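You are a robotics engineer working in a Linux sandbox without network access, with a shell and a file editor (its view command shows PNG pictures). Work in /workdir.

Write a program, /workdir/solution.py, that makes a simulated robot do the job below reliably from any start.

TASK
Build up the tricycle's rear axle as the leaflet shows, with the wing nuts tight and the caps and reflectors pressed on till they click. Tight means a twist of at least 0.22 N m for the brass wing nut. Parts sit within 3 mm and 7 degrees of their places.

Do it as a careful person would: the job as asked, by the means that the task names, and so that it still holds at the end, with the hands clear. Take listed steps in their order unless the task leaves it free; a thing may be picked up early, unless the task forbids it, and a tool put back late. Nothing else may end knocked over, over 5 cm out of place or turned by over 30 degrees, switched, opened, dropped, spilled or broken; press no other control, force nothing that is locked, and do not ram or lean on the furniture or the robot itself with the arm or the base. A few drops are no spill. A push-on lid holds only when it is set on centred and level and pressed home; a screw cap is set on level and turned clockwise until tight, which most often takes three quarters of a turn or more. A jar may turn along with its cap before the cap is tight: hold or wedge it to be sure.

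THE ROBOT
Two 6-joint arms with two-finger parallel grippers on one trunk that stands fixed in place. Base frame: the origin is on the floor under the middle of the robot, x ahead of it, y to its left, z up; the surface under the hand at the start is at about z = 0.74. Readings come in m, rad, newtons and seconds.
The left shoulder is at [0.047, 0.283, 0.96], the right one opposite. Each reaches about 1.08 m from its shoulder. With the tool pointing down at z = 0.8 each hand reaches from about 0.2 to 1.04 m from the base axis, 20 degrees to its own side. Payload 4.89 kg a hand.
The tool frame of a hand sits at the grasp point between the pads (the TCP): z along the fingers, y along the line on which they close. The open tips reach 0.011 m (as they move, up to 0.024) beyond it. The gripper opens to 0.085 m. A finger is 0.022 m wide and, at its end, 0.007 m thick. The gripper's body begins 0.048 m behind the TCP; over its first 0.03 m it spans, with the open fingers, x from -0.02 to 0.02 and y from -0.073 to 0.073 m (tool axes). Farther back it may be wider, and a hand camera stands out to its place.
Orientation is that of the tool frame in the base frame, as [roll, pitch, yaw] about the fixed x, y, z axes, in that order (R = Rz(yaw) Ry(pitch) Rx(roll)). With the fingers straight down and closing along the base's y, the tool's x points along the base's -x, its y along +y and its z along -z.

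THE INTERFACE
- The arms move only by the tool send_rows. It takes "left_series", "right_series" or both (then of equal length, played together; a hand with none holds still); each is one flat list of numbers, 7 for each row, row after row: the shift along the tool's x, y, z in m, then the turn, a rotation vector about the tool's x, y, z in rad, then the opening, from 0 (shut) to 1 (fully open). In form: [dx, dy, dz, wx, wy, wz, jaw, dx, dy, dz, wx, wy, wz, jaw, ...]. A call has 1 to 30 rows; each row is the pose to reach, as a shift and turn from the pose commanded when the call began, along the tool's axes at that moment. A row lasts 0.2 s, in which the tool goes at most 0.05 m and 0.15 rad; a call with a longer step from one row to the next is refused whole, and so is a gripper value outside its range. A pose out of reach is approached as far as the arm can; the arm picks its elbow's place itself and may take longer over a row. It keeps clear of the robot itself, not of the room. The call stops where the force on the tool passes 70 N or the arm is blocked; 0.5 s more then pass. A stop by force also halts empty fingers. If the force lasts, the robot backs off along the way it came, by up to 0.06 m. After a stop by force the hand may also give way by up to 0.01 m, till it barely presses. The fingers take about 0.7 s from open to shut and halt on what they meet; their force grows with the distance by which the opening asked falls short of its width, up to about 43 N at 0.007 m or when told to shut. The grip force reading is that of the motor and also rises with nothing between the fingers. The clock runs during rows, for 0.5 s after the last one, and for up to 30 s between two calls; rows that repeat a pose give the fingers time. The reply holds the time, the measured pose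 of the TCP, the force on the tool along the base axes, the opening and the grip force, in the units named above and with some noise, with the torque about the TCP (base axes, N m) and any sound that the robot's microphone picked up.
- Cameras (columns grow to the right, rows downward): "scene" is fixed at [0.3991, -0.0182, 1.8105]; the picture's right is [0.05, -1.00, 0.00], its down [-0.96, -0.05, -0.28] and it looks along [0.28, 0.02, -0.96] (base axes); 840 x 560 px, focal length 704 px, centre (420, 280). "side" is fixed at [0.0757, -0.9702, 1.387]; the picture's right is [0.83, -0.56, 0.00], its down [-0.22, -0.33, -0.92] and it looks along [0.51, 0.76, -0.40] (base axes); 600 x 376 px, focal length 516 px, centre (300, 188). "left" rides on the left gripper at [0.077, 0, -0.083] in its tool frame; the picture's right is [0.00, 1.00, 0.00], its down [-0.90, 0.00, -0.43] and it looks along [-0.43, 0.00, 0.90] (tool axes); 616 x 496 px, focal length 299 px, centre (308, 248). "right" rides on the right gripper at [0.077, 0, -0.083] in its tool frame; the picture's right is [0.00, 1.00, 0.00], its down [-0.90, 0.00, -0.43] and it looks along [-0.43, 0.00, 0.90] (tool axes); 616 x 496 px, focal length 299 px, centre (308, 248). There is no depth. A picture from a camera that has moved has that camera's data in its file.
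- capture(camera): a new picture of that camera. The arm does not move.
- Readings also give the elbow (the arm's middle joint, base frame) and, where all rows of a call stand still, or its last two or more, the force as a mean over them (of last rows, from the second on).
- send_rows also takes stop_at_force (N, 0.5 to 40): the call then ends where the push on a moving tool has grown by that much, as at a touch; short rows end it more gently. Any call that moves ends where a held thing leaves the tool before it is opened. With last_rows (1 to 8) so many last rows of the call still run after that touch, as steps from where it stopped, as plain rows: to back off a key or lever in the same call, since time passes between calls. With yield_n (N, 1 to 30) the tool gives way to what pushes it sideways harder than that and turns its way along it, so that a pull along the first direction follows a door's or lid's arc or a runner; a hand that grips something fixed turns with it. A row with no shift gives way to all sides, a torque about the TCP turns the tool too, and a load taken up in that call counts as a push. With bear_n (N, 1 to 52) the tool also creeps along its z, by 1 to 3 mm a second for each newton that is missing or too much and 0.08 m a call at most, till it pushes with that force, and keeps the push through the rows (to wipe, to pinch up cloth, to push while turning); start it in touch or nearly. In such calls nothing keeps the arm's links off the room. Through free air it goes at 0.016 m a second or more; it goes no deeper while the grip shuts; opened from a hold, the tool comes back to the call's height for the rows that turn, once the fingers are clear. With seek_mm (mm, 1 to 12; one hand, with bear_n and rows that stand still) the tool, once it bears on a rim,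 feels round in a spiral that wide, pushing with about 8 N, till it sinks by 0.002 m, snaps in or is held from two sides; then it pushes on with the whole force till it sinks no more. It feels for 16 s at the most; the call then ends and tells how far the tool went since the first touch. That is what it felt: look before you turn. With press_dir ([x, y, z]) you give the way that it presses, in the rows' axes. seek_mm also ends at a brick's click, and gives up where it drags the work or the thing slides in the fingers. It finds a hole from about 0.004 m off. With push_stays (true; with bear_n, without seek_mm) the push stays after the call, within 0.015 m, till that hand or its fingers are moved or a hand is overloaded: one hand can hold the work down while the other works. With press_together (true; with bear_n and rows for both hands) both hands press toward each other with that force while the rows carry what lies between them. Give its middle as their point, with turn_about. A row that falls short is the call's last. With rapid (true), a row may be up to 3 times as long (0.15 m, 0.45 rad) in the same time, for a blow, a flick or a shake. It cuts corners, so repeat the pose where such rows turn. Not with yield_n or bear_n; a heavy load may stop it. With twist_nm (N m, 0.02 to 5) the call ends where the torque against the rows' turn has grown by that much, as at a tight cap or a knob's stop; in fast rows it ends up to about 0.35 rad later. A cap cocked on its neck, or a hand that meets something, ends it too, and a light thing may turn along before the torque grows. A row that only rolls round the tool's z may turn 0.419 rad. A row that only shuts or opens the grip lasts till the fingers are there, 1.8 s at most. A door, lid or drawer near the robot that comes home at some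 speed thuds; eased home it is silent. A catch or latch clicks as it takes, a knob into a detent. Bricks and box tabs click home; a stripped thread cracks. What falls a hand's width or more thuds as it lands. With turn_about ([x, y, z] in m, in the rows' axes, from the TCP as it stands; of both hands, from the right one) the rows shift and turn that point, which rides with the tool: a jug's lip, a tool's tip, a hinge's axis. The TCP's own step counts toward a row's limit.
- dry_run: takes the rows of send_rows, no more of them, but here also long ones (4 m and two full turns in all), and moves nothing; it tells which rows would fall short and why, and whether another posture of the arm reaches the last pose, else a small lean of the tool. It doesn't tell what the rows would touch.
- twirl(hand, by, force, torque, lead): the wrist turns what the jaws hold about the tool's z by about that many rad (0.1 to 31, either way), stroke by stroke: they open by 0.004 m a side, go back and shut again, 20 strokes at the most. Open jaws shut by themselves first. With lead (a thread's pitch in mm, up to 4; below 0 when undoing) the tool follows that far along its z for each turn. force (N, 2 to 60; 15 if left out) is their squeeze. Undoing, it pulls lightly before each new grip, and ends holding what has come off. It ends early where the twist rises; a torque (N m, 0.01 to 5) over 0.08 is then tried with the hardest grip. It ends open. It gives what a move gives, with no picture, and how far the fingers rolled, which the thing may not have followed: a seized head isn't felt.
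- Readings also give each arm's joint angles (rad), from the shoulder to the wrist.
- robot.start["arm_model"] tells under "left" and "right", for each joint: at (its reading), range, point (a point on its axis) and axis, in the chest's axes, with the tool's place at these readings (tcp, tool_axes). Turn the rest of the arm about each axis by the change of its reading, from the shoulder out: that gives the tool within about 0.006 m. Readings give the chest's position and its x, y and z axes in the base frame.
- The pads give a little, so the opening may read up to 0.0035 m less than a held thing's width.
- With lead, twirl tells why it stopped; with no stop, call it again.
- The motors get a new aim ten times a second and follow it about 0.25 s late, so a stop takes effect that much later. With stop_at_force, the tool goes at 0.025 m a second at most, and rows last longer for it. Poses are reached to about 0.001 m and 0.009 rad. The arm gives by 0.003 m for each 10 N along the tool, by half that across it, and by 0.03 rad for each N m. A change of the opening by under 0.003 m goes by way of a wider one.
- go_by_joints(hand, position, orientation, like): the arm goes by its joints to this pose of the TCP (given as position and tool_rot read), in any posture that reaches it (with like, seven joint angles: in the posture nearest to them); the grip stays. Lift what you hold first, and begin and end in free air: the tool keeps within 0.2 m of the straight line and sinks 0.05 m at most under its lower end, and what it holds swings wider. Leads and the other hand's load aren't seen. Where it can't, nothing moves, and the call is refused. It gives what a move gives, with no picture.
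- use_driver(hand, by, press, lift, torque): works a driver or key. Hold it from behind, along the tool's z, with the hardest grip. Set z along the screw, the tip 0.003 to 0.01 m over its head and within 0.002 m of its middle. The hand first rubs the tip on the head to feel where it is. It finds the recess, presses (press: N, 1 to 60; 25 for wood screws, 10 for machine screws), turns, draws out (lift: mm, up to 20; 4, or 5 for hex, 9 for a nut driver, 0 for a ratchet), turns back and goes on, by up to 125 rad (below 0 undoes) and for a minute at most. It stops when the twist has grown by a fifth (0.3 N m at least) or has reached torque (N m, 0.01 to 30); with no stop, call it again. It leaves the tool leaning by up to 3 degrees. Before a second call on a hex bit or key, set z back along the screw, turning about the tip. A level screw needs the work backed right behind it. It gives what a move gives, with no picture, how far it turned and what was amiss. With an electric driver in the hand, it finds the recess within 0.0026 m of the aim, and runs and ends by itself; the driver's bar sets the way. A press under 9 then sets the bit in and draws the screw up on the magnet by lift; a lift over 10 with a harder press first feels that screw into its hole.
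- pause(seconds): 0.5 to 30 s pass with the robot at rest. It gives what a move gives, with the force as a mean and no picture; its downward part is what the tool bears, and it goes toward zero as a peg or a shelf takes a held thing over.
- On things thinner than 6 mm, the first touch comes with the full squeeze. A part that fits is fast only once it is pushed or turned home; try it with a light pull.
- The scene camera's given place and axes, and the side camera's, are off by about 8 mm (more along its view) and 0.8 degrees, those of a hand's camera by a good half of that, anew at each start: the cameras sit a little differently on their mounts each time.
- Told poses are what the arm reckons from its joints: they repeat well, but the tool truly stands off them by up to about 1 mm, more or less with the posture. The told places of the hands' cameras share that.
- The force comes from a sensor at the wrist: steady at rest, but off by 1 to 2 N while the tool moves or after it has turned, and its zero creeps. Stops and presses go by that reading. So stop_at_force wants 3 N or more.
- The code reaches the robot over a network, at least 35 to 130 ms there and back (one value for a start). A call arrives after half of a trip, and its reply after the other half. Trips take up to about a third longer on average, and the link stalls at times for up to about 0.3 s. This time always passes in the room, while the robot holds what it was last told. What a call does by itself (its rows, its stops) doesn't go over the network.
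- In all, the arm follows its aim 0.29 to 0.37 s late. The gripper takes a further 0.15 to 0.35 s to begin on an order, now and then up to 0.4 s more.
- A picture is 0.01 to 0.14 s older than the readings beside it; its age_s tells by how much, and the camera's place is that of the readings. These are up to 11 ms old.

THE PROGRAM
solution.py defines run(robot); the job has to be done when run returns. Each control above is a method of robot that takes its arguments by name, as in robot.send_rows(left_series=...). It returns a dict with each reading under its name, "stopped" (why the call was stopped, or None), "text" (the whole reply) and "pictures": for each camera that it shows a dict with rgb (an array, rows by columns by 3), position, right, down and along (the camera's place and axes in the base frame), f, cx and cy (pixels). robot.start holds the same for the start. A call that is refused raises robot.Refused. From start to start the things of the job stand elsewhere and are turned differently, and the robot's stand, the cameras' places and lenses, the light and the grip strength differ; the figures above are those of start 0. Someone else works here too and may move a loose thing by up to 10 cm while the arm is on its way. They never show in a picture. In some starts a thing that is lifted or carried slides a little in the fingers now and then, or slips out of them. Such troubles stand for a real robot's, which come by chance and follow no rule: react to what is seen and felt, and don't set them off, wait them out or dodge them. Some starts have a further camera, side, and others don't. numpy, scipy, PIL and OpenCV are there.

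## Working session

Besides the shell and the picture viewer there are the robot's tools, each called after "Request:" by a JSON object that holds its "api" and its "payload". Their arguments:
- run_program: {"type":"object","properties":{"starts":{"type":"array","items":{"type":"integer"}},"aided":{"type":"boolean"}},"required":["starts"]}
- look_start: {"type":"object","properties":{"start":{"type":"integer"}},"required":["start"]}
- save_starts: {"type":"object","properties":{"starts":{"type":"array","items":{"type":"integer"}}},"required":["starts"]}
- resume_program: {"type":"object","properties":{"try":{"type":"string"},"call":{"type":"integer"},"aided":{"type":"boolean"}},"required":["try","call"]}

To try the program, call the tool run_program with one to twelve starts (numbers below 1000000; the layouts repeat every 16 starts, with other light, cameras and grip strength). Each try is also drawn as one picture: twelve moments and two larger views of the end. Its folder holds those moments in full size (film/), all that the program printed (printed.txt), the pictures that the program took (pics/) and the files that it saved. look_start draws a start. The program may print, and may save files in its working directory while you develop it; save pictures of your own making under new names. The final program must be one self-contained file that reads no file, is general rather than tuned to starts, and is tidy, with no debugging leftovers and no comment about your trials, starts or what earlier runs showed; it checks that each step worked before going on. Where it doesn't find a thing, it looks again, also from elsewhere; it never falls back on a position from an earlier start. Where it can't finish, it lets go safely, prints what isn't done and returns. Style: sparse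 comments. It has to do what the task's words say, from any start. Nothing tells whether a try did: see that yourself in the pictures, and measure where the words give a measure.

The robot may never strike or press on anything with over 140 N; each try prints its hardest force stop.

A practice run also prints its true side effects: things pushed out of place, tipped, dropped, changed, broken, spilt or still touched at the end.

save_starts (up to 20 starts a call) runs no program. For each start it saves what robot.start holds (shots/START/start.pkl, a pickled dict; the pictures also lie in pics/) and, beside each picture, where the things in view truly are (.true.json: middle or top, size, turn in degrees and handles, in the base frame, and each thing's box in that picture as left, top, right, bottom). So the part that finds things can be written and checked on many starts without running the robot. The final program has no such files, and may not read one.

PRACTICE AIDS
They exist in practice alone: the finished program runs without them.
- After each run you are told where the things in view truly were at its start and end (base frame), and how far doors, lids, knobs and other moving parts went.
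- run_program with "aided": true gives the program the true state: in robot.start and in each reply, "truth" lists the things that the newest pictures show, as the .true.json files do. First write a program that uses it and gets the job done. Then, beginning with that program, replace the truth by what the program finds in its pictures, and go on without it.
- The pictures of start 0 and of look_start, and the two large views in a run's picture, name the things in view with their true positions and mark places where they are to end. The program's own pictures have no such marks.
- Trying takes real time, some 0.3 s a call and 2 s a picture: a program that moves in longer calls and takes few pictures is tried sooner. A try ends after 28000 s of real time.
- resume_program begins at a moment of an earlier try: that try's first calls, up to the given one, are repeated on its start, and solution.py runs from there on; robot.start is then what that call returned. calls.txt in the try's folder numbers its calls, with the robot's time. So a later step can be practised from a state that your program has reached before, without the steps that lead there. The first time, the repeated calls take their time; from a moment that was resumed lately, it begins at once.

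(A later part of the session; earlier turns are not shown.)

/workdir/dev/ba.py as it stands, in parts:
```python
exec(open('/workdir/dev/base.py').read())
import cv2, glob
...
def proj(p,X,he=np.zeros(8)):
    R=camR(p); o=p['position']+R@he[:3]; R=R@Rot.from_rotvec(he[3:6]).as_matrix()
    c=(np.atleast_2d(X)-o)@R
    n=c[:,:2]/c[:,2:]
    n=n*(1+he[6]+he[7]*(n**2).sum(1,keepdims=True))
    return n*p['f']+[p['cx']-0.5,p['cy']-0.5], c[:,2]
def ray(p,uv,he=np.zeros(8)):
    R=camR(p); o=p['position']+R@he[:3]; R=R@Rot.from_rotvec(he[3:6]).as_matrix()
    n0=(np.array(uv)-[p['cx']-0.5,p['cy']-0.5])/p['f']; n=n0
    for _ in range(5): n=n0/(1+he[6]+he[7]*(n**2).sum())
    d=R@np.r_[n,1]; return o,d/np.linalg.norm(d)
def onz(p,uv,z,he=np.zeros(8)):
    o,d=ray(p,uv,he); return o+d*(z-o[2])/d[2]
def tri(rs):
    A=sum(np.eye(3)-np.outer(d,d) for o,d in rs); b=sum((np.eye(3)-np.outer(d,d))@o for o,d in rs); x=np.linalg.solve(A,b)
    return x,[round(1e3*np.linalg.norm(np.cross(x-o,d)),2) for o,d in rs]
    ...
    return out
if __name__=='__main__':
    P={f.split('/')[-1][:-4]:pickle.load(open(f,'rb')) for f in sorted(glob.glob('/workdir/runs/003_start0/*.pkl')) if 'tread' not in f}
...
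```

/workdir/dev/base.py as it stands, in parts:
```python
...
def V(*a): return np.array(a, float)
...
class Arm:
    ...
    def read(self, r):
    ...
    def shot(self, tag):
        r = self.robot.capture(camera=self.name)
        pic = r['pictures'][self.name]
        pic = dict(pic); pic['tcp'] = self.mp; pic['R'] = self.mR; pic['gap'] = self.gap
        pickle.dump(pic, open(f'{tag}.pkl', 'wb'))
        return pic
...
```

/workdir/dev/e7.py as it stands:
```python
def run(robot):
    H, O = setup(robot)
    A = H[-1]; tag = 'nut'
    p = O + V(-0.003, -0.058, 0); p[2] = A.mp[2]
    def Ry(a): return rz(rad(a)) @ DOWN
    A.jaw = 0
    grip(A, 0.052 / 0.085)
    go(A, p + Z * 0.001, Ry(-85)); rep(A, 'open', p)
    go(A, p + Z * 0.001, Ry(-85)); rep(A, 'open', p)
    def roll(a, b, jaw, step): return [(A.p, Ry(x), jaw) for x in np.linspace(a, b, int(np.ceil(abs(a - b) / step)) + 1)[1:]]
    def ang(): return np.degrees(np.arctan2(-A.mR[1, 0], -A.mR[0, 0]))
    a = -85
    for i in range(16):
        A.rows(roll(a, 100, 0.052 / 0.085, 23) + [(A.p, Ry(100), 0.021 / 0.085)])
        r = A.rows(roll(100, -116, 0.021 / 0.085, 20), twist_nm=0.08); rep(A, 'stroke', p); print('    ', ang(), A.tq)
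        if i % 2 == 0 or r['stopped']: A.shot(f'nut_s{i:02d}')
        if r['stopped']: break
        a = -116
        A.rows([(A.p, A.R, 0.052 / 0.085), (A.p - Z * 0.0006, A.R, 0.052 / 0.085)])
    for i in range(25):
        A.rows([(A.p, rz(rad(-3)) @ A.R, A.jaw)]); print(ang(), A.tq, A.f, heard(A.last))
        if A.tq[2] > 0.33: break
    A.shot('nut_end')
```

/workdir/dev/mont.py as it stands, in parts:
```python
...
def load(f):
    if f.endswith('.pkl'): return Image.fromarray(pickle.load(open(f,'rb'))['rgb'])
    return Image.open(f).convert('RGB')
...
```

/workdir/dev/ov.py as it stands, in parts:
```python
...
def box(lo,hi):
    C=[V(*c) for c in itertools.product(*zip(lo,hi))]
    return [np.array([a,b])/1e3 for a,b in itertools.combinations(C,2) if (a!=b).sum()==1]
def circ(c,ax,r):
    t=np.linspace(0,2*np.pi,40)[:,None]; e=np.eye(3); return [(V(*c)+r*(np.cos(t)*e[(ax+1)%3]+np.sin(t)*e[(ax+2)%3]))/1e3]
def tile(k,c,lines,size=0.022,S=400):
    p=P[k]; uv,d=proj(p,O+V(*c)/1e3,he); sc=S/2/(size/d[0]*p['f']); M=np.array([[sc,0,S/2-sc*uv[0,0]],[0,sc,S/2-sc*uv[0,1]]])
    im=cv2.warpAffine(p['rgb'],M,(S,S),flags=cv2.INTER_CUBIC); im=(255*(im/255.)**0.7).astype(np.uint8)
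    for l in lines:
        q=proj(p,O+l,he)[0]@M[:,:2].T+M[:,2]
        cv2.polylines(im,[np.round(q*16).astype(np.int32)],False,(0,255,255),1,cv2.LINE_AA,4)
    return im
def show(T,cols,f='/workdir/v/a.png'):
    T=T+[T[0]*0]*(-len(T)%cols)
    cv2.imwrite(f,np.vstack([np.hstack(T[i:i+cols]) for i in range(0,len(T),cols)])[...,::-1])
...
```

View /workdir/v/a.png

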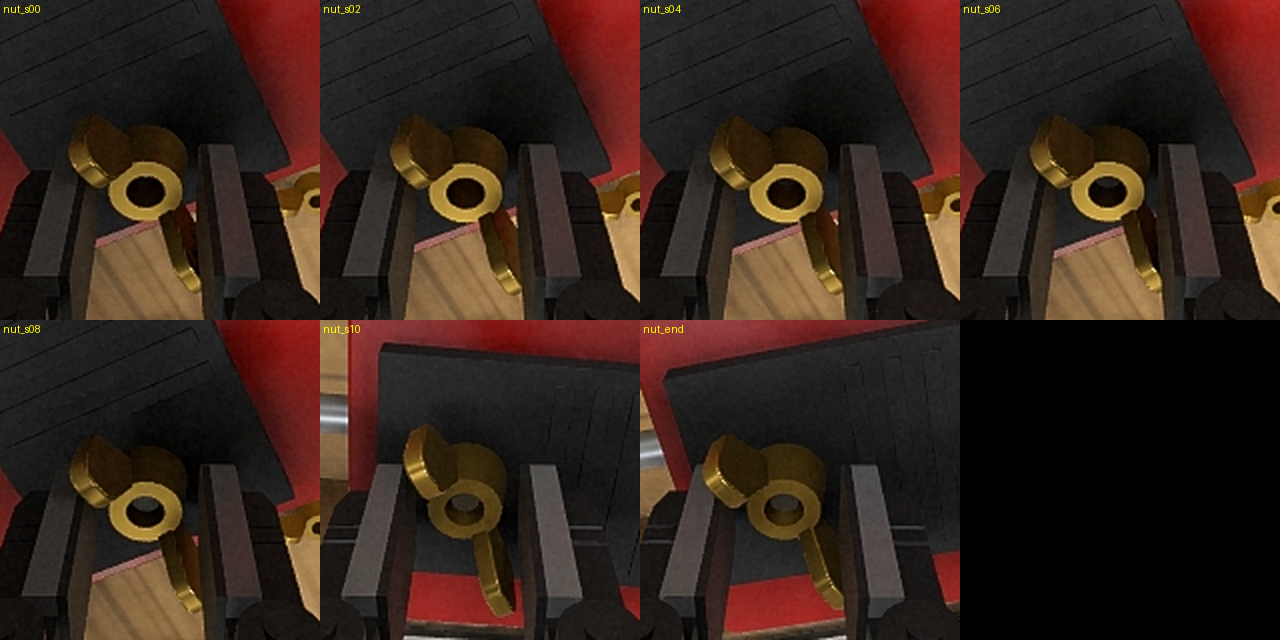

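View /workdir/v/b.png

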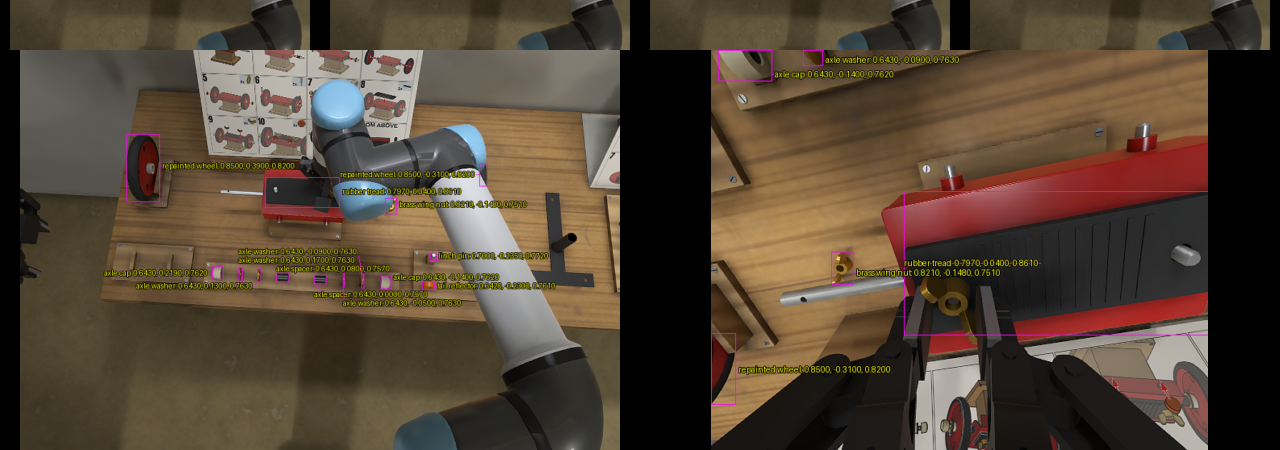

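```bash
cd /workdir
cat > dev/c1.py <<'EOF'
import sys; sys.path.insert(0,'/workdir/dev')
from ba import *
import json
def trueO(s):
    for t in json.load(open(f'/workdir/shots/{s%16}/pics/000_scene.true.json'))['things']:
        if 'reflector' in t['name']: return V(t['centre'][0]+.158,t['centre'][1]+.27,.74)
if __name__=='__main__':
  T=[]
  for s in range(16):
    d=pickle.load(open(f'/workdir/shots/{s}/start.pkl','rb')); O=trueO(s)
    out=[]
    for c in ('scene','right','left'):
        p=d['pictures'][c]
        G=np.array([[x,y,0] for x in np.arange(-.2,.08,.01) for y in np.arange(-.45,.3,.01)])+O
        uv=np.round(proj(p,G)[0]).astype(int); H,W=p['rgb'].shape[:2]; uv=uv[(uv>=0).all(1)&(uv<[W,H]).all(1)]
        im=cv2.GaussianBlur(p['rgb'].astype(np.float32),(0,0),0.8)
        px=im[uv[:,1],uv[:,0]]; px=px[(px[:,0]>70)&(px[:,0]>px[:,2]*1.2)]; w=np.median(px,0); out.append(w.round())
        n=im/w; b=(n[...,2]+.04)/(n[...,1]+.04); g=(n[...,1]+.04)/(n[...,0]+.04)
        m=(b<0.7)&(g>0.85)
        lab,k=ndi.label(m); f=[]
        for i in range(k):
            if (lab==i+1).sum()<15: continue
            X=onz(p,ndi.center_of_mass(lab==i+1)[::-1],0.75)-O
            if -.25<X[0]<.25 and -.7<X[1]<.4 and not (abs(X[0]+.155)<.03 and .05<abs(X[1])<.17): f.append(tuple(int(x) for x in X[:2]*1e3))
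        out.append(f)
        if c=='right' and s in (2,7,9,10): T+=[p['rgb'][100:400],np.repeat((np.clip(b[100:400],0,1.5)*170).astype(np.uint8)[...,None],3,2)]
    print(s,O,*out)
  cv2.imwrite('/workdir/v/a.png',np.vstack([np.hstack(T[i:i+2]) for i in range(0,8,2)])[...,::-1])
EOF
python3 dev/c1.py
```

```text
0 [0.8  0.04 0.74] [146. 109.  78.] [(120, 35), (115, 7), (111, 32), (113, -62), (24, -193), (16, -192), (-208, -22)] [158. 122.  81.] [(-209, -19), (-203, -9), (-195, -13), (-188, 3), (32, -188)] [132.  88.  56.] [(-208, -4), (-177, -222), (-141, -222), (-111, -221), (14, -174)]
1 [ 0.8  -0.01  0.74] [166. 126.  86.] [(114, 75), (121, 44), (118, -54), (-39, -228)] [153. 119.  74.] [(-67, -68), (-29, -235), (-31, -230), (15, -158), (18, -87), (31, -154)] [166. 126.  78.] [(-27, -221), (13, -150)]
2 [0.8  0.04 0.74] [209. 156. 112.] [] [198. 141.  87.] [] [209. 157. 100.] []
3 [0.9  0.14 0.74] [185. 140. 101.] [(92, 166), (-232, -444), (-242, -446)] [196. 141.  90.] [(-248, -410), (-247, -41), (-243, -425), (-246, -106), (-95, -157)] [182. 140.  89.] [(-247, 221)]
4 [0.85 0.14 0.74] [169. 124.  84.] [(89, 158), (-59, -125), (-210, -304)] [167. 128.  83.] [(-235, -576), (-232, 121), (-219, -288), (-213, -306)] [158. 116.  73.] [(-58, -137), (-66, -19)]
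5 [0.8  0.09 0.74] [162. 114.  76.] [(124, 198), (123, 182), (115, 4), (123, -43), (123, -61), (123, -81), (68, -221), (54, -689)] [166. 116.  71.] [(-89, -172), (-65, -164), (-14, -369), (37, -74), (86, -204), (84, -32)] [167. 126.  79.] [(-78, -164), (-77, -169), (49, -201)]
6 [0.8  0.04 0.74] [177. 128.  86.] [(98, 60), (100, 28), (-47, -263), (-103, -212)] [174. 131.  79.] [(-103, -217), (-44, -272), (-36, -266)] [147. 107.  65.] [(-117, -202), (-111, -211), (-95, -219), (-82, -214), (-30, -268), (5, -308)]
7 [0.8  0.04 0.74] [216. 151.  93.] [(14, -654), (160, -248), (-158, -387)] [181. 135.  80.] [(-179, -439), (178, -269)] [198. 146.  87.] []
8 [0.8  0.04 0.74] [197. 145.  93.] [(-3, -176), (-48, -434)] [177. 137.  83.] [(-78, -431), (-62, -423)] [166. 120.  70.] [(-175, -232), (-138, -232), (-21, -183)]
9 [0.8  0.14 0.74] [193. 140.  96.] [(98, 164), (20, -660), (-23, -658), (-160, -213)] [205. 148.  89.] [(-194, -427), (-166, -233), (-157, -228), (-145, -229), (-138, -234)] [148. 109.  64.] [(-150, -239), (-86, -291), (13, -319), (48, -350), (59, -349), (74, -319), (86, -347), (91, 182), (112, 148), (110, 194), (137, 117), (138, 137), (138, 154)]
10 [0.8  0.04 0.74] [187. 155. 101.] [(-215, -369), (-215, -389)] [170. 127.  78.] [(-241, -336), (-222, -395), (-212, -383), (-215, -368), (149, -289)] [168. 120.  71.] [(-234, 67)]
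11 [0.8  0.09 0.74] [146. 109.  67.] [(-56, -661), (-99, -661), (82, -328), (-97, -362), (-197, -451), (108, 197), (123, 216), (99, 206)] [178. 134.  81.] [(-236, -310), (14, -427)] [189. 140.  80.] [(-231, 36), (-230, -7), (-134, -303), (29, -436)]
12 [0.8  0.04 0.74] [163. 122.  82.] [(115, -15), (86, -75), (26, -427), (-115, -418)] [166. 120.  74.] [(-114, -436)] [151. 108.  69.] [(-166, -228), (-126, -227)]
13 [0.8  0.04 0.74] [161. 112.  73.] [(109, 79), (104, 22), (77, -133), (-14, -143)] [178. 121.  72.] [(-52, -130), (-46, -124), (-45, -110), (5, -162)] [148. 108.  65.] [(-182, -238), (-49, -130), (5, -166)]
14 [0.85 0.09 0.74] [181. 142. 108.] [] [164. 127.  84.] [(-249, -11), (-247, -146), (-247, 40), (-249, -361), (-249, -345), (-247, -436), (-247, -302)] [164. 127.  87.] [(-94, -146), (-58, -201)]
15 [0.8  0.04 0.74] [144. 104.  69.] [(102, 14), (108, 46), (98, 41), (-113, -671), (-145, -671), (-47, -218), (-146, -346), (-148, -324)] [184. 139.  91.] [(-41, -216)] [132.  99.  60.] [(-136, -351), (-34, -227)]
```

View /workdir/v/a.png

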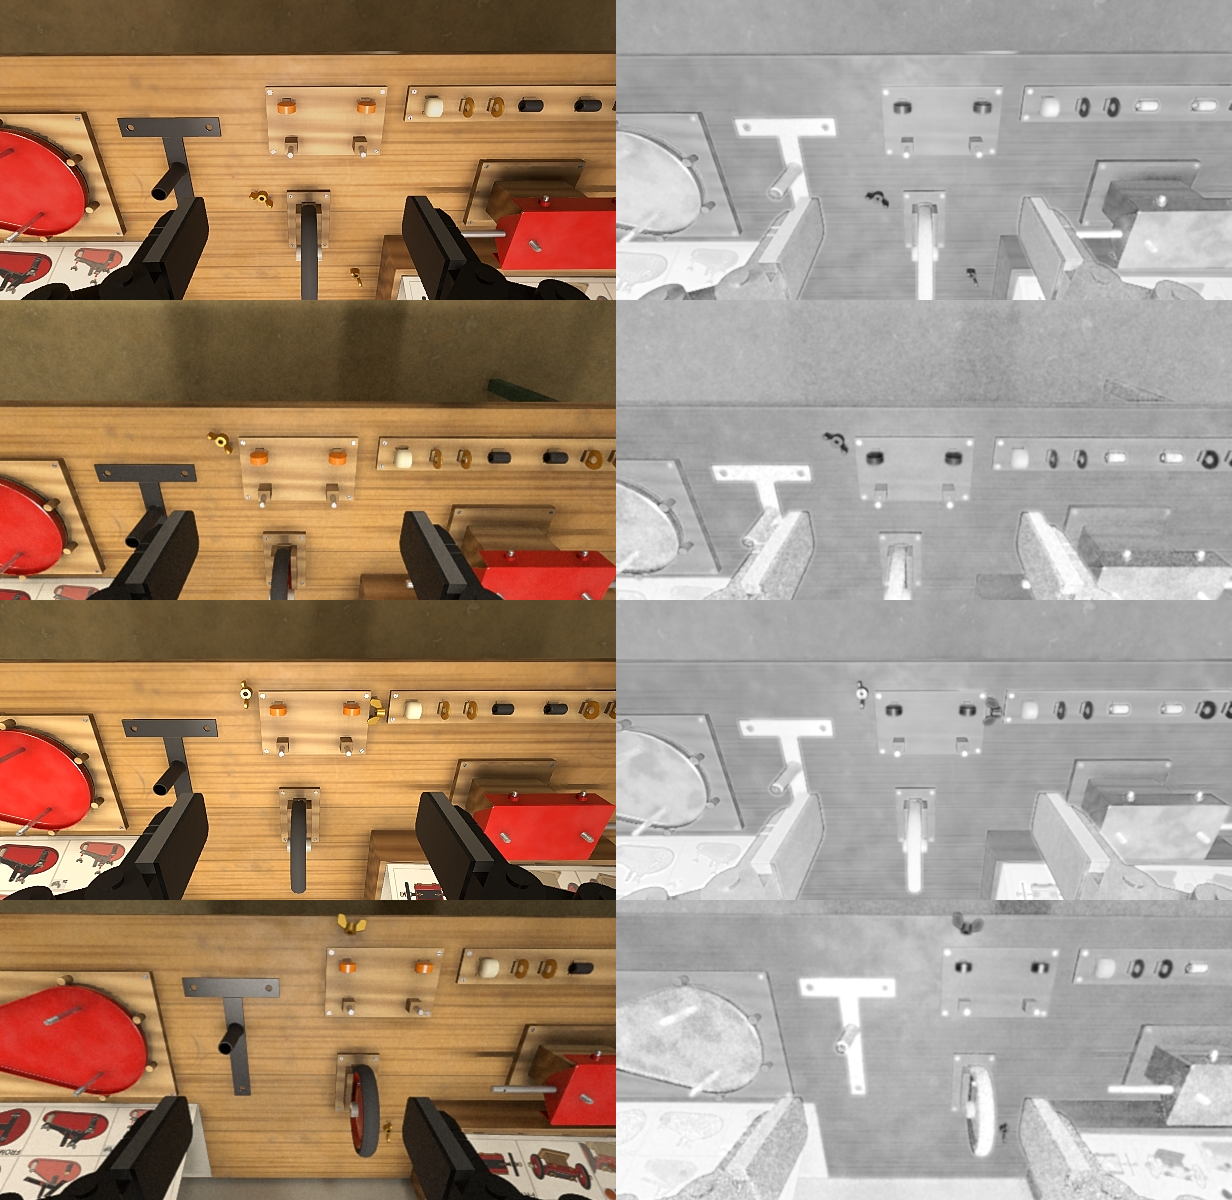

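```bash
cd /workdir && cat > dev/m2.py <<'EOF'
import sys; sys.path.insert(0,'/workdir/dev')
from ov import *
from c1 import trueO
S={s:pickle.load(open(f'/workdir/shots/{s}/start.pkl','rb'))['pictures'] for s in range(16)}
def rr(s,c,u,v):
    o,d=ray(S[s][c],(u,v)); return o-trueO(s),d
def oz(s,c,u,v,z=0):
    o,d=rr(s,c,u,v); return o+d*(z-o[2])/d[2]
for uv in [(144,197),(248,198),(248,217),(206,319),(223,319),(117,191),(146,326),(0,332),(300,404)]: print(uv,oz(0,'right',*uv))
print('tube',tri([rr(0,'right',187,274),rr(10,'right',226,1047-800),rr(2,'right',160,294),rr(4,'scene',796,262)]), oz(0,'right',205,250))
print('T 10',oz(10,'right',180,978-800),oz(10,'right',279,978-800),oz(10,'right',242,1092-800))
print('T 9',oz(9,'right',122,719-500),oz(9,'right',218,719-500))
print('leaf2',tri([rr(6,'scene',743,790-560),rr(3,'scene',1606-840,836-560),rr(7,'scene',1527-840,662-560)]))
print('left edge',oz(0,'left',471,127),oz(0,'left',418,378))
wh=box((-10,-385,0),(110,-315,8))+box((15,-371,8),(85,-329,40))+box((2,-361,8),(98,-339,20))+circ((50,-339,80),1,71.5)+circ((50,-339,80),1,58)+circ((50,-331,80),1,12)+circ((50,-331,80),1,5.7)
dk=box((-53,-85,114),(47,85,118))+circ((-3,-175,100),1,5)+circ((-3,-85,100),1,5)+circ((-3,-58,131.5),2,4)+circ((-3,-58,118),2,4)+box((-65,-80,0),(65,80,11))+box((-35,-55,11),(35,55,90))+box((88,-215,0),(250,215,80))
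show([tile('wheel_a',(50,-350,60),wh,0.1,500),tile('wheel_b',(50,-350,60),wh,0.1,500),tile('axle_b',(0,-110,80),dk,0.1,500)],3)
EOF
python3 dev/m2.py
```

```text
(144, 197) [-0.1327 -0.6364  0.    ]
(248, 198) [-0.1312 -0.4848  0.    ]
(248, 217) [-0.1019 -0.4873  0.    ]
(206, 319) [ 0.0898 -0.5785  0.    ]
(223, 319) [ 0.0898 -0.5482  0.    ]
(117, 191) [-0.1416 -0.6734  0.    ]
(146, 326) [ 0.1056 -0.6889  0.    ]
(0, 332) [ 0.1196 -0.9586  0.    ]
(300, 404) [ 0.3126 -0.4138 -0.    ]
tube (array([-0.0463, -0.5618,  0.062 ]), [np.float64(7.03), np.float64(6.54), np.float64(5.54), np.float64(0.36)]) [-0.0467 -0.5601  0.    ]
T 10 [-0.1408 -0.6376  0.    ] [-0.1406 -0.4863  0.    ] [ 0.0672 -0.5627  0.    ]
T 9 [-0.137  -0.6293  0.    ] [-0.1371 -0.4775  0.    ]
leaf2 (array([ 0.1062, -0.6481, -0.0216]), [np.float64(1.47), np.float64(1.56), np.float64(2.89)])
left edge [-0.2298  0.4283  0.    ] [0.2765 0.4316 0.    ]
```

View /workdir/v/a.png

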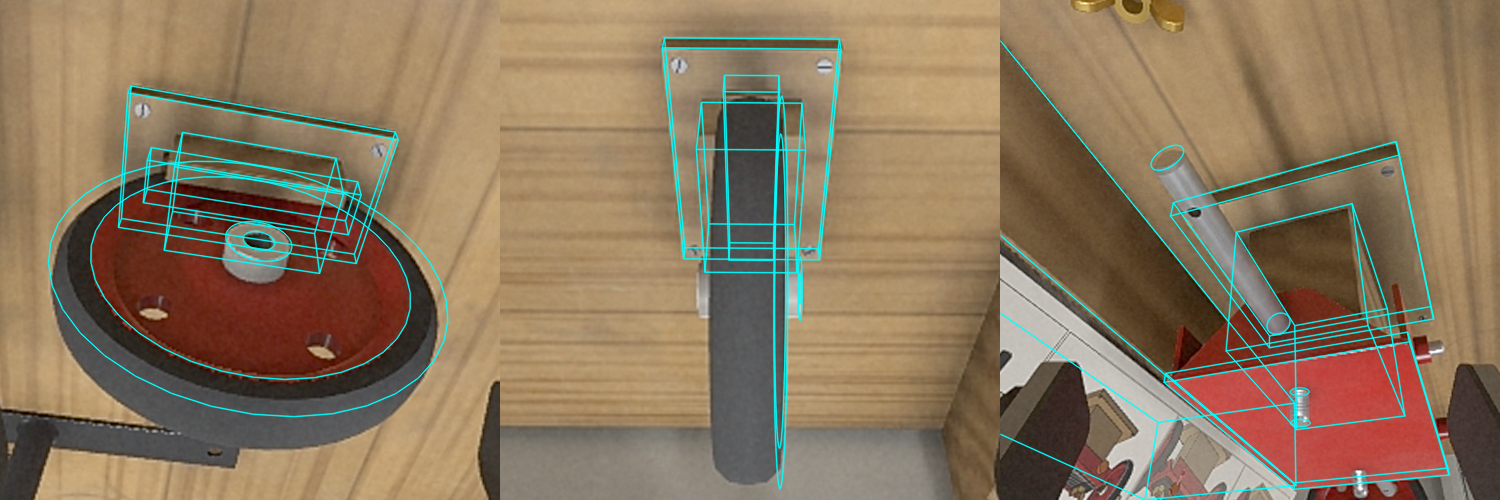

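```bash
cd /workdir && mkdir -p src && cat > src/10_model.py <<'EOF'
"""Builds up the tricycle's rear axle in the order of the leaflet.

All planning is in the bench frame: its origin is on the bench top under the middle of the
axle stand, x points away from the robot and y runs along the axle. Each hand finds that
frame, and its own camera's seat, from the screws that hold the fixtures down.
"""
import itertools

import cv2
import numpy as np
from scipy import ndimage
from scipy.optimize import least_squares
from scipy.spatial.transform import Rotation

X, Y, Z = np.eye(3)
DOWN = np.diag([-1.0, 1.0, -1.0])
OPEN = 0.085
norm = np.linalg.norm


class GiveUp(Exception):
    """The job cannot go on."""


class Retry(Exception):
    """This attempt at a part has failed; the part has to be found again."""


def mm(*values):
    return np.array(values, float) / 1000


def unit(v):
    return v / max(norm(v), 1e-12)


def exp(w):
    return cv2.Rodrigues(np.asarray(w, float))[0]


def log(R):
    return Rotation.from_matrix(R).as_rotvec()


def turn(axis, degrees):
    return exp(axis * np.radians(degrees))


def angle(a, b):
    return np.degrees(np.arccos(np.clip(unit(a) @ unit(b), -1, 1)))


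def swing(a, b):
    """Rotation vector of the least turn from direction a to direction b."""
    axis = np.cross(a, b)
    if norm(axis) < 1e-9:
        axis = np.cross(a, X if abs(a[0]) < 0.9 else Y)
    return unit(axis) * np.radians(angle(a, b))


def tool(yaw, tilt):
    """Fingers down and turned by yaw, then tipped away from the camera's side by tilt."""
    return turn(Z, yaw) @ turn(Y, -tilt) @ DOWN


def lattice(*axes):
    return np.array(list(itertools.product(*axes)), float)


def box(x, y, z):
    return mm(sorted(x), sorted(y), sorted(z)).T


def pair(x, y, z):
    return [box(x, y, z), box(x, (-y[0], -y[1]), z)]


# ---------------------------------------------------------------- the work station

AXLE = mm(-3, 0, 100)
AXLE_END = 0.175
BENCH = box((-224, 290), (-1500, 428), (-45, 0))
SCREWS = np.vstack([
    lattice((-176, -84), (-403, -247), (9,)),
    lattice((-176, -138), (-203, 203), (9,)),
    lattice((-3, 103), (-379, -321, 321, 379), (9,)),
    lattice((-174, -106), (249, 401), (9,)),
    lattice((-58, 58), (-73, 73), (12,))]) / 1000
FIXTURES = [
    BENCH,
    box((290, 400), (-1500, 1000), (-45, 1000)),
    box((-182, -132), (-210, 210), (0, 8)),
    box((-182, -78), (-410, -240), (0, 8)),
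    box((-180, -100), (242, 408), (0, 8)),
    box((-160, -120), (285, 365), (8, 21)),
    box((-109, -91), (-284, -266), (8, 30)),
    box((-109, -91), (-384, -366), (8, 30)),
    box((-167, -149), (-276, -264), (8, 13)),
    box((-167, -149), (-386, -374), (8, 13)),
    *pair((-168, -146), (32, 48), (8, 12)),
    *pair((-166, -148), (84, 96), (8, 13)),
    *pair((-166, -148), (124, 136), (8, 13)),
    *pair((-170, -144), (172, 188), (8, 12)),
    *pair((-10, 110), (315, 385), (0, 8)),
    *pair((12, 88), (329, 371), (8, 32)),
    *pair((2, 98), (339, 361), (8, 20)),
    box((-65, 65), (-80, 80), (0, 11)),
    box((-35, 35), (-55, 55), (11, 90)),
    box((-53, 47), (-85, 85), (88, 118)),
    *pair((-65, -53), (42, 54), (96, 108)),
    *pair((-7, 1), (54, 62), (118, 132)),
    box((-8, 2), (-175, 175), (95, 105)),
    # the leaflet on its block
    box((88, 290), (-215, 215), (0, 82)),
    *[box((94 + 11 * k, 290), (-213, 213), (80 + 20 * k, 100 + 20 * k)) for k in range(14)],
    # the seat post, saddle and leaflet of the next job
    box((-139, -104), (-638, -480), (0, 5)),
    box((-104, 80), (-575, -545), (0, 5)),
    box((-59, -34), (-573, -548), (0, 85)),
    box((-142, 100), (-1000, -668), (0, 60)),
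    *[box((80 + 33 * k, 290), (-1100, -620), (60 * k, 60 + 60 * k)) for k in range(5)]]


def distance(points, boxes):
    """Signed distance from each point to the nearest box."""
    points, boxes = np.atleast_2d(points).astype(np.float32), np.asarray(boxes, np.float32)
    near = ((boxes[:, 0] < points.max(0) + 0.09) & (boxes[:, 1] > points.min(0) - 0.09)).all(1)
    if not near.any():
        return np.full(len(points), 0.09)
    d = [np.maximum(boxes[near, 0, i] - points[:, i, None], points[:, i, None] - boxes[near, 1, i])
         for i in range(3)]
    outside = np.sqrt(sum(np.maximum(e, 0) ** 2 for e in d))
    return (outside + np.minimum(np.maximum(np.maximum(d[0], d[1]), d[2]), 0)).min(1)


# ---------------------------------------------------------------- the gripper's shape

def tip_reach(gap):
    """How far the fingertips stand out beyond the TCP at this opening."""
    return np.sqrt(0.05715 ** 2 - (gap / 2 - 0.0047) ** 2) - 0.0328


def rings(profile, n=24):
    """Points of a body turned about z, from (radius, z) in mm."""
    t = np.linspace(0, 2 * np.pi, n, endpoint=False)
    return np.vstack([np.c_[r * np.cos(t), r * np.sin(t), np.full(n, z)] for r, z in profile]) / 1000


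PAD = lattice((-11, -5.5, 0, 5.5, 11), (0, 7), (0, -5, -10, -16)) / 1000
KNUCKLE = np.vstack([lattice((-11, 0, 11), (0, 12), (-22, -30, -38)),
                     lattice((-14, 0, 14), (0, 15, 30), (-42, -55))]) / 1000
BODY = np.vstack([lattice((-20, 0, 20), (-70, -55, -40, -20, 0, 20, 40, 55, 70), (-62, -80)) / 1000,
                  lattice((-19, 0, 19), (-50, -25, 0, 25, 50), (-48,)) / 1000,
                  lattice((-56, -35), (-18, 0, 18), (-84, -105, -126)) / 1000,
                  lattice((62, 80, 98), (-16, 0, 16), (-81, -98, -115)) / 1000,
                  rings([(40, z) for z in (-100, -125, -150, -175, -200)], 12)])


def fingers(points, gap):
    one = points + [0, gap / 2, tip_reach(gap)]
    return np.vstack([one, one * [1, -1, 1]])
EOF
cat > src/30_vision.py <<'EOF'


# ---------------------------------------------------------------- seeing

WOOD = np.array([1.0, 0.74, 0.46], np.float32)


def ramp(value, zero, one):
    return np.clip((value - zero) / (one - zero), 0, 1)


class View:
    """A picture, with its camera's pose in the bench frame."""

    def __init__(self, picture, frame=np.zeros(4), seat=np.zeros(6), gain=1.0):
        self.raw = picture['rgb'].astype(np.float32)
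        axes = np.array([picture['right'], picture['down'], picture['along']]).T
        self.told = np.array(picture['position']), Rotation.from_matrix(axes).as_matrix()
        self.f = picture['f']
        self.centre = np.array([picture['cx'], picture['cy']]) - 0.5
        self.size = np.array(self.raw.shape[1::-1])
        self.place(frame, seat)
        self.balance(gain)

    def place(self, frame, seat):
        """frame: the bench's x, y, z and yaw in the base frame; seat: the camera's shift and turn."""
        o, R = self.told
        back = exp(-Z * frame[3])
        self.o, self.R = back @ (o + R @ seat[:3] - frame[:3]), back @ R @ exp(seat[3:])

    def balance(self, gain):
        r, g, b = np.moveaxis(cv2.GaussianBlur(self.raw, (0, 0), 0.6) * gain, 2, 0)
        self.light, self.green, self.blue = r, (g + 3) / (r + 3), (b + 3) / (g + 3)

    def wood_gain(self):
        """Colour gains that give the bench top its usual hue."""
        top = lattice(np.arange(-0.2, 0.08, 0.01), np.arange(-0.46, 0.42, 0.01), (0,))
        rgb = self.sample(self.raw, top)
        wood = np.median(rgb[(rgb[:, 0] > 60) & (rgb[:, 1] > 1.2 * rgb[:, 2])], 0)
        return WOOD * wood[0] / wood

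    def project(self, points):
        c = (points - self.o) @ self.R
        return c[..., :2] / np.maximum(c[..., 2:], 1e-3) * self.f + self.centre

    def shows(self, uv, border=0):
        return ((uv >= border) & (uv <= self.size - 1 - border)).all(-1)

    def sample(self, image, points):
        uv = np.round(self.project(points)).astype(int)
        inside = self.shows(uv)
        uv[~inside] = 0
        values = image[uv[..., 1], uv[..., 0]]
        values[~inside] = 0
        return values

    def on_level(self, uv, z):
        ray = self.R @ np.r_[(np.asarray(uv) - self.centre) / self.f, 1]
        return self.o + ray * (z - self.o[2]) / min(ray[2], -1e-3)


def find_bench(views):
    """Rough frame of the bench, from the colours of the big parts, and how well they agree."""
    marks = [
        (lambda v: (v.green < 0.5) & (v.blue > 0.6) & (v.light > 50),
         lattice((-45, -20, 15, 40), range(-77, 78, 22), (118,))),
        (lambda v: v.green > 0.55,
         np.vstack([lattice((-45, -20, 15, 40), (-100, 100), (118,)),
                    lattice((-70, 58), range(-77, 78, 22), (110,))])),
        (lambda v: (v.green > 0.8) & (v.blue > 0.8) & (v.light < 100),
         np.vstack([lattice((-160, -120), (260, 300, 350, 390), (27,)),
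                    lattice((20, 50, 80), (-350, 350), (146,))])),
        (lambda v: (v.green < 0.6) & (v.blue < 0.45),
         lattice((-158,), (-388, -380, -372, -278, -270, -262), (28,)))]
    maps = [[cv2.GaussianBlur(test(v).astype(np.float32), (0, 0), 3) for v in views] for test, _ in marks]

    def best(xs, ys, yaws):
        origins, found = lattice(xs, ys, (0.74,)), []
        for yaw in yaws:
            score = 0
            for (_, points), images in zip(marks, maps):
                points = origins[:, None] + points / 1000 @ exp(Z * yaw).T
                seen = np.array([v.sample(image, points) for v, image in zip(views, images)])
                score += (seen.max(0) + seen.mean(0)).mean(1) / (2 * len(marks))
            found.append((np.r_[origins[score.argmax()], yaw], score.max()))
        return max(found, key=lambda f: f[1])

    (x, y, _, yaw), _ = best(np.arange(0.55, 1.1, 0.012), np.arange(-0.35, 0.45, 0.012), np.arange(-0.4, 0.41, 0.05))
    fine = np.arange(-0.015, 0.0151, 0.003)
    return best(x + fine, y + fine, yaw + 3 * fine)


def find_screws(view):
    """Centres of the small grey spots that lie on wood."""
    grey = view.green * view.blue
    labels, _ = ndimage.label(grey > 0.78)
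    spots = []
    for i, (rows, cols) in enumerate(ndimage.find_objects(labels), 1):
        corner = np.array([cols.start, rows.start]) - 5
        if not view.shows(np.array([corner, [cols.stop + 5, rows.stop + 5]])).all():
            continue
        patch = np.s_[rows.start - 5:rows.stop + 5, cols.start - 5:cols.stop + 5]
        spot = labels[patch] == i
        if not 7 <= spot.sum() <= 500:
            continue
        inner = ndimage.binary_dilation(spot, iterations=2)
        around = grey[patch][ndimage.binary_dilation(inner, iterations=2) & ~inner]
        if around.max() < 0.76 and around.min() > 0.3:
            weight = ramp(grey[patch], np.median(around) + 0.1, 0.95) * inner
            spots.append(corner + ndimage.center_of_mass(weight)[::-1])
    return np.reshape(spots, (-1, 2))


def fit_screws(views, spots, frame, seat):
    """Bench frame and camera seat that put the screws on the spots; also the hits in each view."""
    def place(v):
        for view in views:
            view.place(v[:4], v[4:])

    def offsets():
        return [(k, j, uv, (view.on_level(uv, screw[2]) - screw)[:2])
                for k, view in enumerate(views) for uv in spots[k] for j, screw in enumerate(SCREWS)]

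    def misfit(v):
        place(v)
        return np.r_[np.ravel([views[k].project(SCREWS[j]) - uv for k, j, uv, _ in hits]),
                     (v[2] - 0.74) / 0.02, v[4:7] / 0.02, v[7:] / 0.04]

    v = np.r_[frame, seat]
    place(v)
    shifts = np.array([d for *_, d in offsets() if norm(d) < 0.035] + [np.zeros(2)])
    votes = np.exp(-(norm(shifts[:, None] - shifts, axis=2) / 0.007) ** 2).sum(1)
    v[:3] += exp(Z * v[3]) @ np.r_[shifts[votes.argmax()], 0]
    for radius, scale in ((0.016, 3.0), (0.006, 1.0), (0.003, 0.5)):
        place(v)
        hits = [hit for hit in offsets() if norm(hit[3]) < radius]
        v = least_squares(misfit, v, loss='soft_l1', f_scale=scale, x_scale=1e-3).x
    errors = norm(misfit(v)[:-7].reshape(-1, 2), axis=1)
    return v[:4], v[4:], np.bincount([h[0] for h, e in zip(hits, errors) if e < 1.5], minlength=len(views))
EOF
cat > dev/lib.py <<'EOF'
import glob, pickle, json, time, sys, os
for _f in sorted(glob.glob('/workdir/src/*.py')): exec(compile(open(_f).read(), _f, 'exec'))
np.set_printoptions(precision=2, suppress=True, linewidth=170)
def trueO(s):
    for t in json.load(open(f'/workdir/shots/{s%16}/pics/000_scene.true.json'))['things']:
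        if 'reflector' in t['name']: return np.array([t['centre'][0]+.158,t['centre'][1]+.27,.74])
def show(T,cols,f='/workdir/v/a.png'):
    T=T+[T[0]*0]*(-len(T)%cols)
    cv2.imwrite(f,np.vstack([np.hstack(T[i:i+cols]) for i in range(0,len(T),cols)])[...,::-1])
EOF
cat > dev/t1.py <<'EOF'
exec(open('/workdir/dev/lib.py').read())
for s in range(16):
    d=pickle.load(open(f'/workdir/shots/{s}/start.pkl','rb')); t=time.time()
    fr,sc=find_bench([View(d['pictures'][c]) for c in ('scene','left','right')]); T=np.r_[trueO(s),0]
    out=[]
    for c in ('left','right'):
        v=View(d['pictures'][c],fr); v.balance(v.wood_gain()); sp=find_screws(v)
        f2,seat,n=fit_screws([v],[sp],fr,np.zeros(6)); out+=[len(sp),n,(f2-T)*1e3]
    print(s,(fr-T)*1e3,round(float(sc),2),*out,round(time.time()-t,1))
EOF
python3 dev/t1.py
```

```text
0 [-1. -3.  0.  9.] 0.72 7 [5] [ 3.5   2.88 -0.24  4.96] 10 [7] [ 3.8  -3.55  3.62 -6.75] 1.2
1 [-1. -1.  0. -0.] 0.69 6 [4] [ -1.72   1.26  -5.54 -22.5 ] 8 [6] [ 1.56  2.27 -1.01  5.23] 1.1
2 [-4. -3.  0. -0.] 0.65 12 [3] [ 8.67  3.02 -6.21 13.19] 10 [5] [ 3.63 -1.75 -5.32  2.95] 1.1
3 [-8. 11.  0. -0.] 0.73 6 [1] [-4.58  4.73  0.   -0.  ] 5 [1] [-5.72 -1.48 -0.    3.11] 1.1
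4 [ 0. -1.  0. -0.] 0.73 5 [4] [ -7.81 -11.5    2.29 -23.55] 5 [0] [ 0. -1.  0. -0.] 1.1
5 [ -1.  -2.   0. -18.] 0.68 6 [2] [ 9.57  9.19 -2.73 28.6 ] 10 [6] [-7.87  1.2   4.58  0.89] 1.1
6 [-7.  3.  0. -0.] 0.69 7 [4] [-3.45 -3.56  2.68  8.17] 9 [5] [ 1.13  2.38 -2.6  -1.15] 1.1
7 [-7.  0.  0. 18.] 0.7 6 [3] [ 6.81  9.   -1.8  19.89] 11 [4] [ 8.61 -6.36 -1.37 -3.33] 1.0
8 [11.  0.  0. 18.] 0.61 7 [4] [17.14  8.13 -4.14 49.73] 7 [4] [-0.03 -1.44 -0.14 -0.28] 0.9
9 [ -1.  -1.   0. -14.] 0.69 8 [5] [ 1.34 -2.92  3.43  7.  ] 10 [6] [-1.56  0.77 -1.38  1.39] 1.0
10 [-1. -9.  0. -9.] 0.61 7 [4] [  2.14  -8.14  -4.55 -18.09] 8 [5] [-0.03 -6.4  -0.52 -7.61] 1.1
11 [ 8.  7.  0. -9.] 0.68 4 [2] [  9.31  -4.36  -0.41 -21.06] 9 [5] [ 3.85 -4.48  1.41 -5.77] 1.1
12 [-1.  3.  0. -9.] 0.67 7 [5] [ 5.07  4.33 -1.02 15.81] 7 [6] [ 0.48  0.97  2.54 -3.41] 1.1
13 [-4.  3.  0. -9.] 0.73 5 [3] [ 4.45  3.99 -2.12 12.6 ] 9 [6] [-0.94 -1.65  0.82 -2.85] 1.1
14 [-9.  1.  0.  9.] 0.63 4 [4] [-3.14 -5.05  6.17  6.99] 6 [1] [-3.86 -2.88  0.    9.  ] 1.1
15 [-1. -3.  0. -9.] 0.75 5 [3] [ 6.46  1.02 -1.05 17.77] 12 [6] [-0.42 -0.76 -0.78 -3.61] 1.0
scipy/ndimage/_measurements.py:1550: RuntimeWarning: invalid value encountered in scalar divide
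  results = [sum_labels(input * grids[dir].astype(float), labels, index) / normalizer
```

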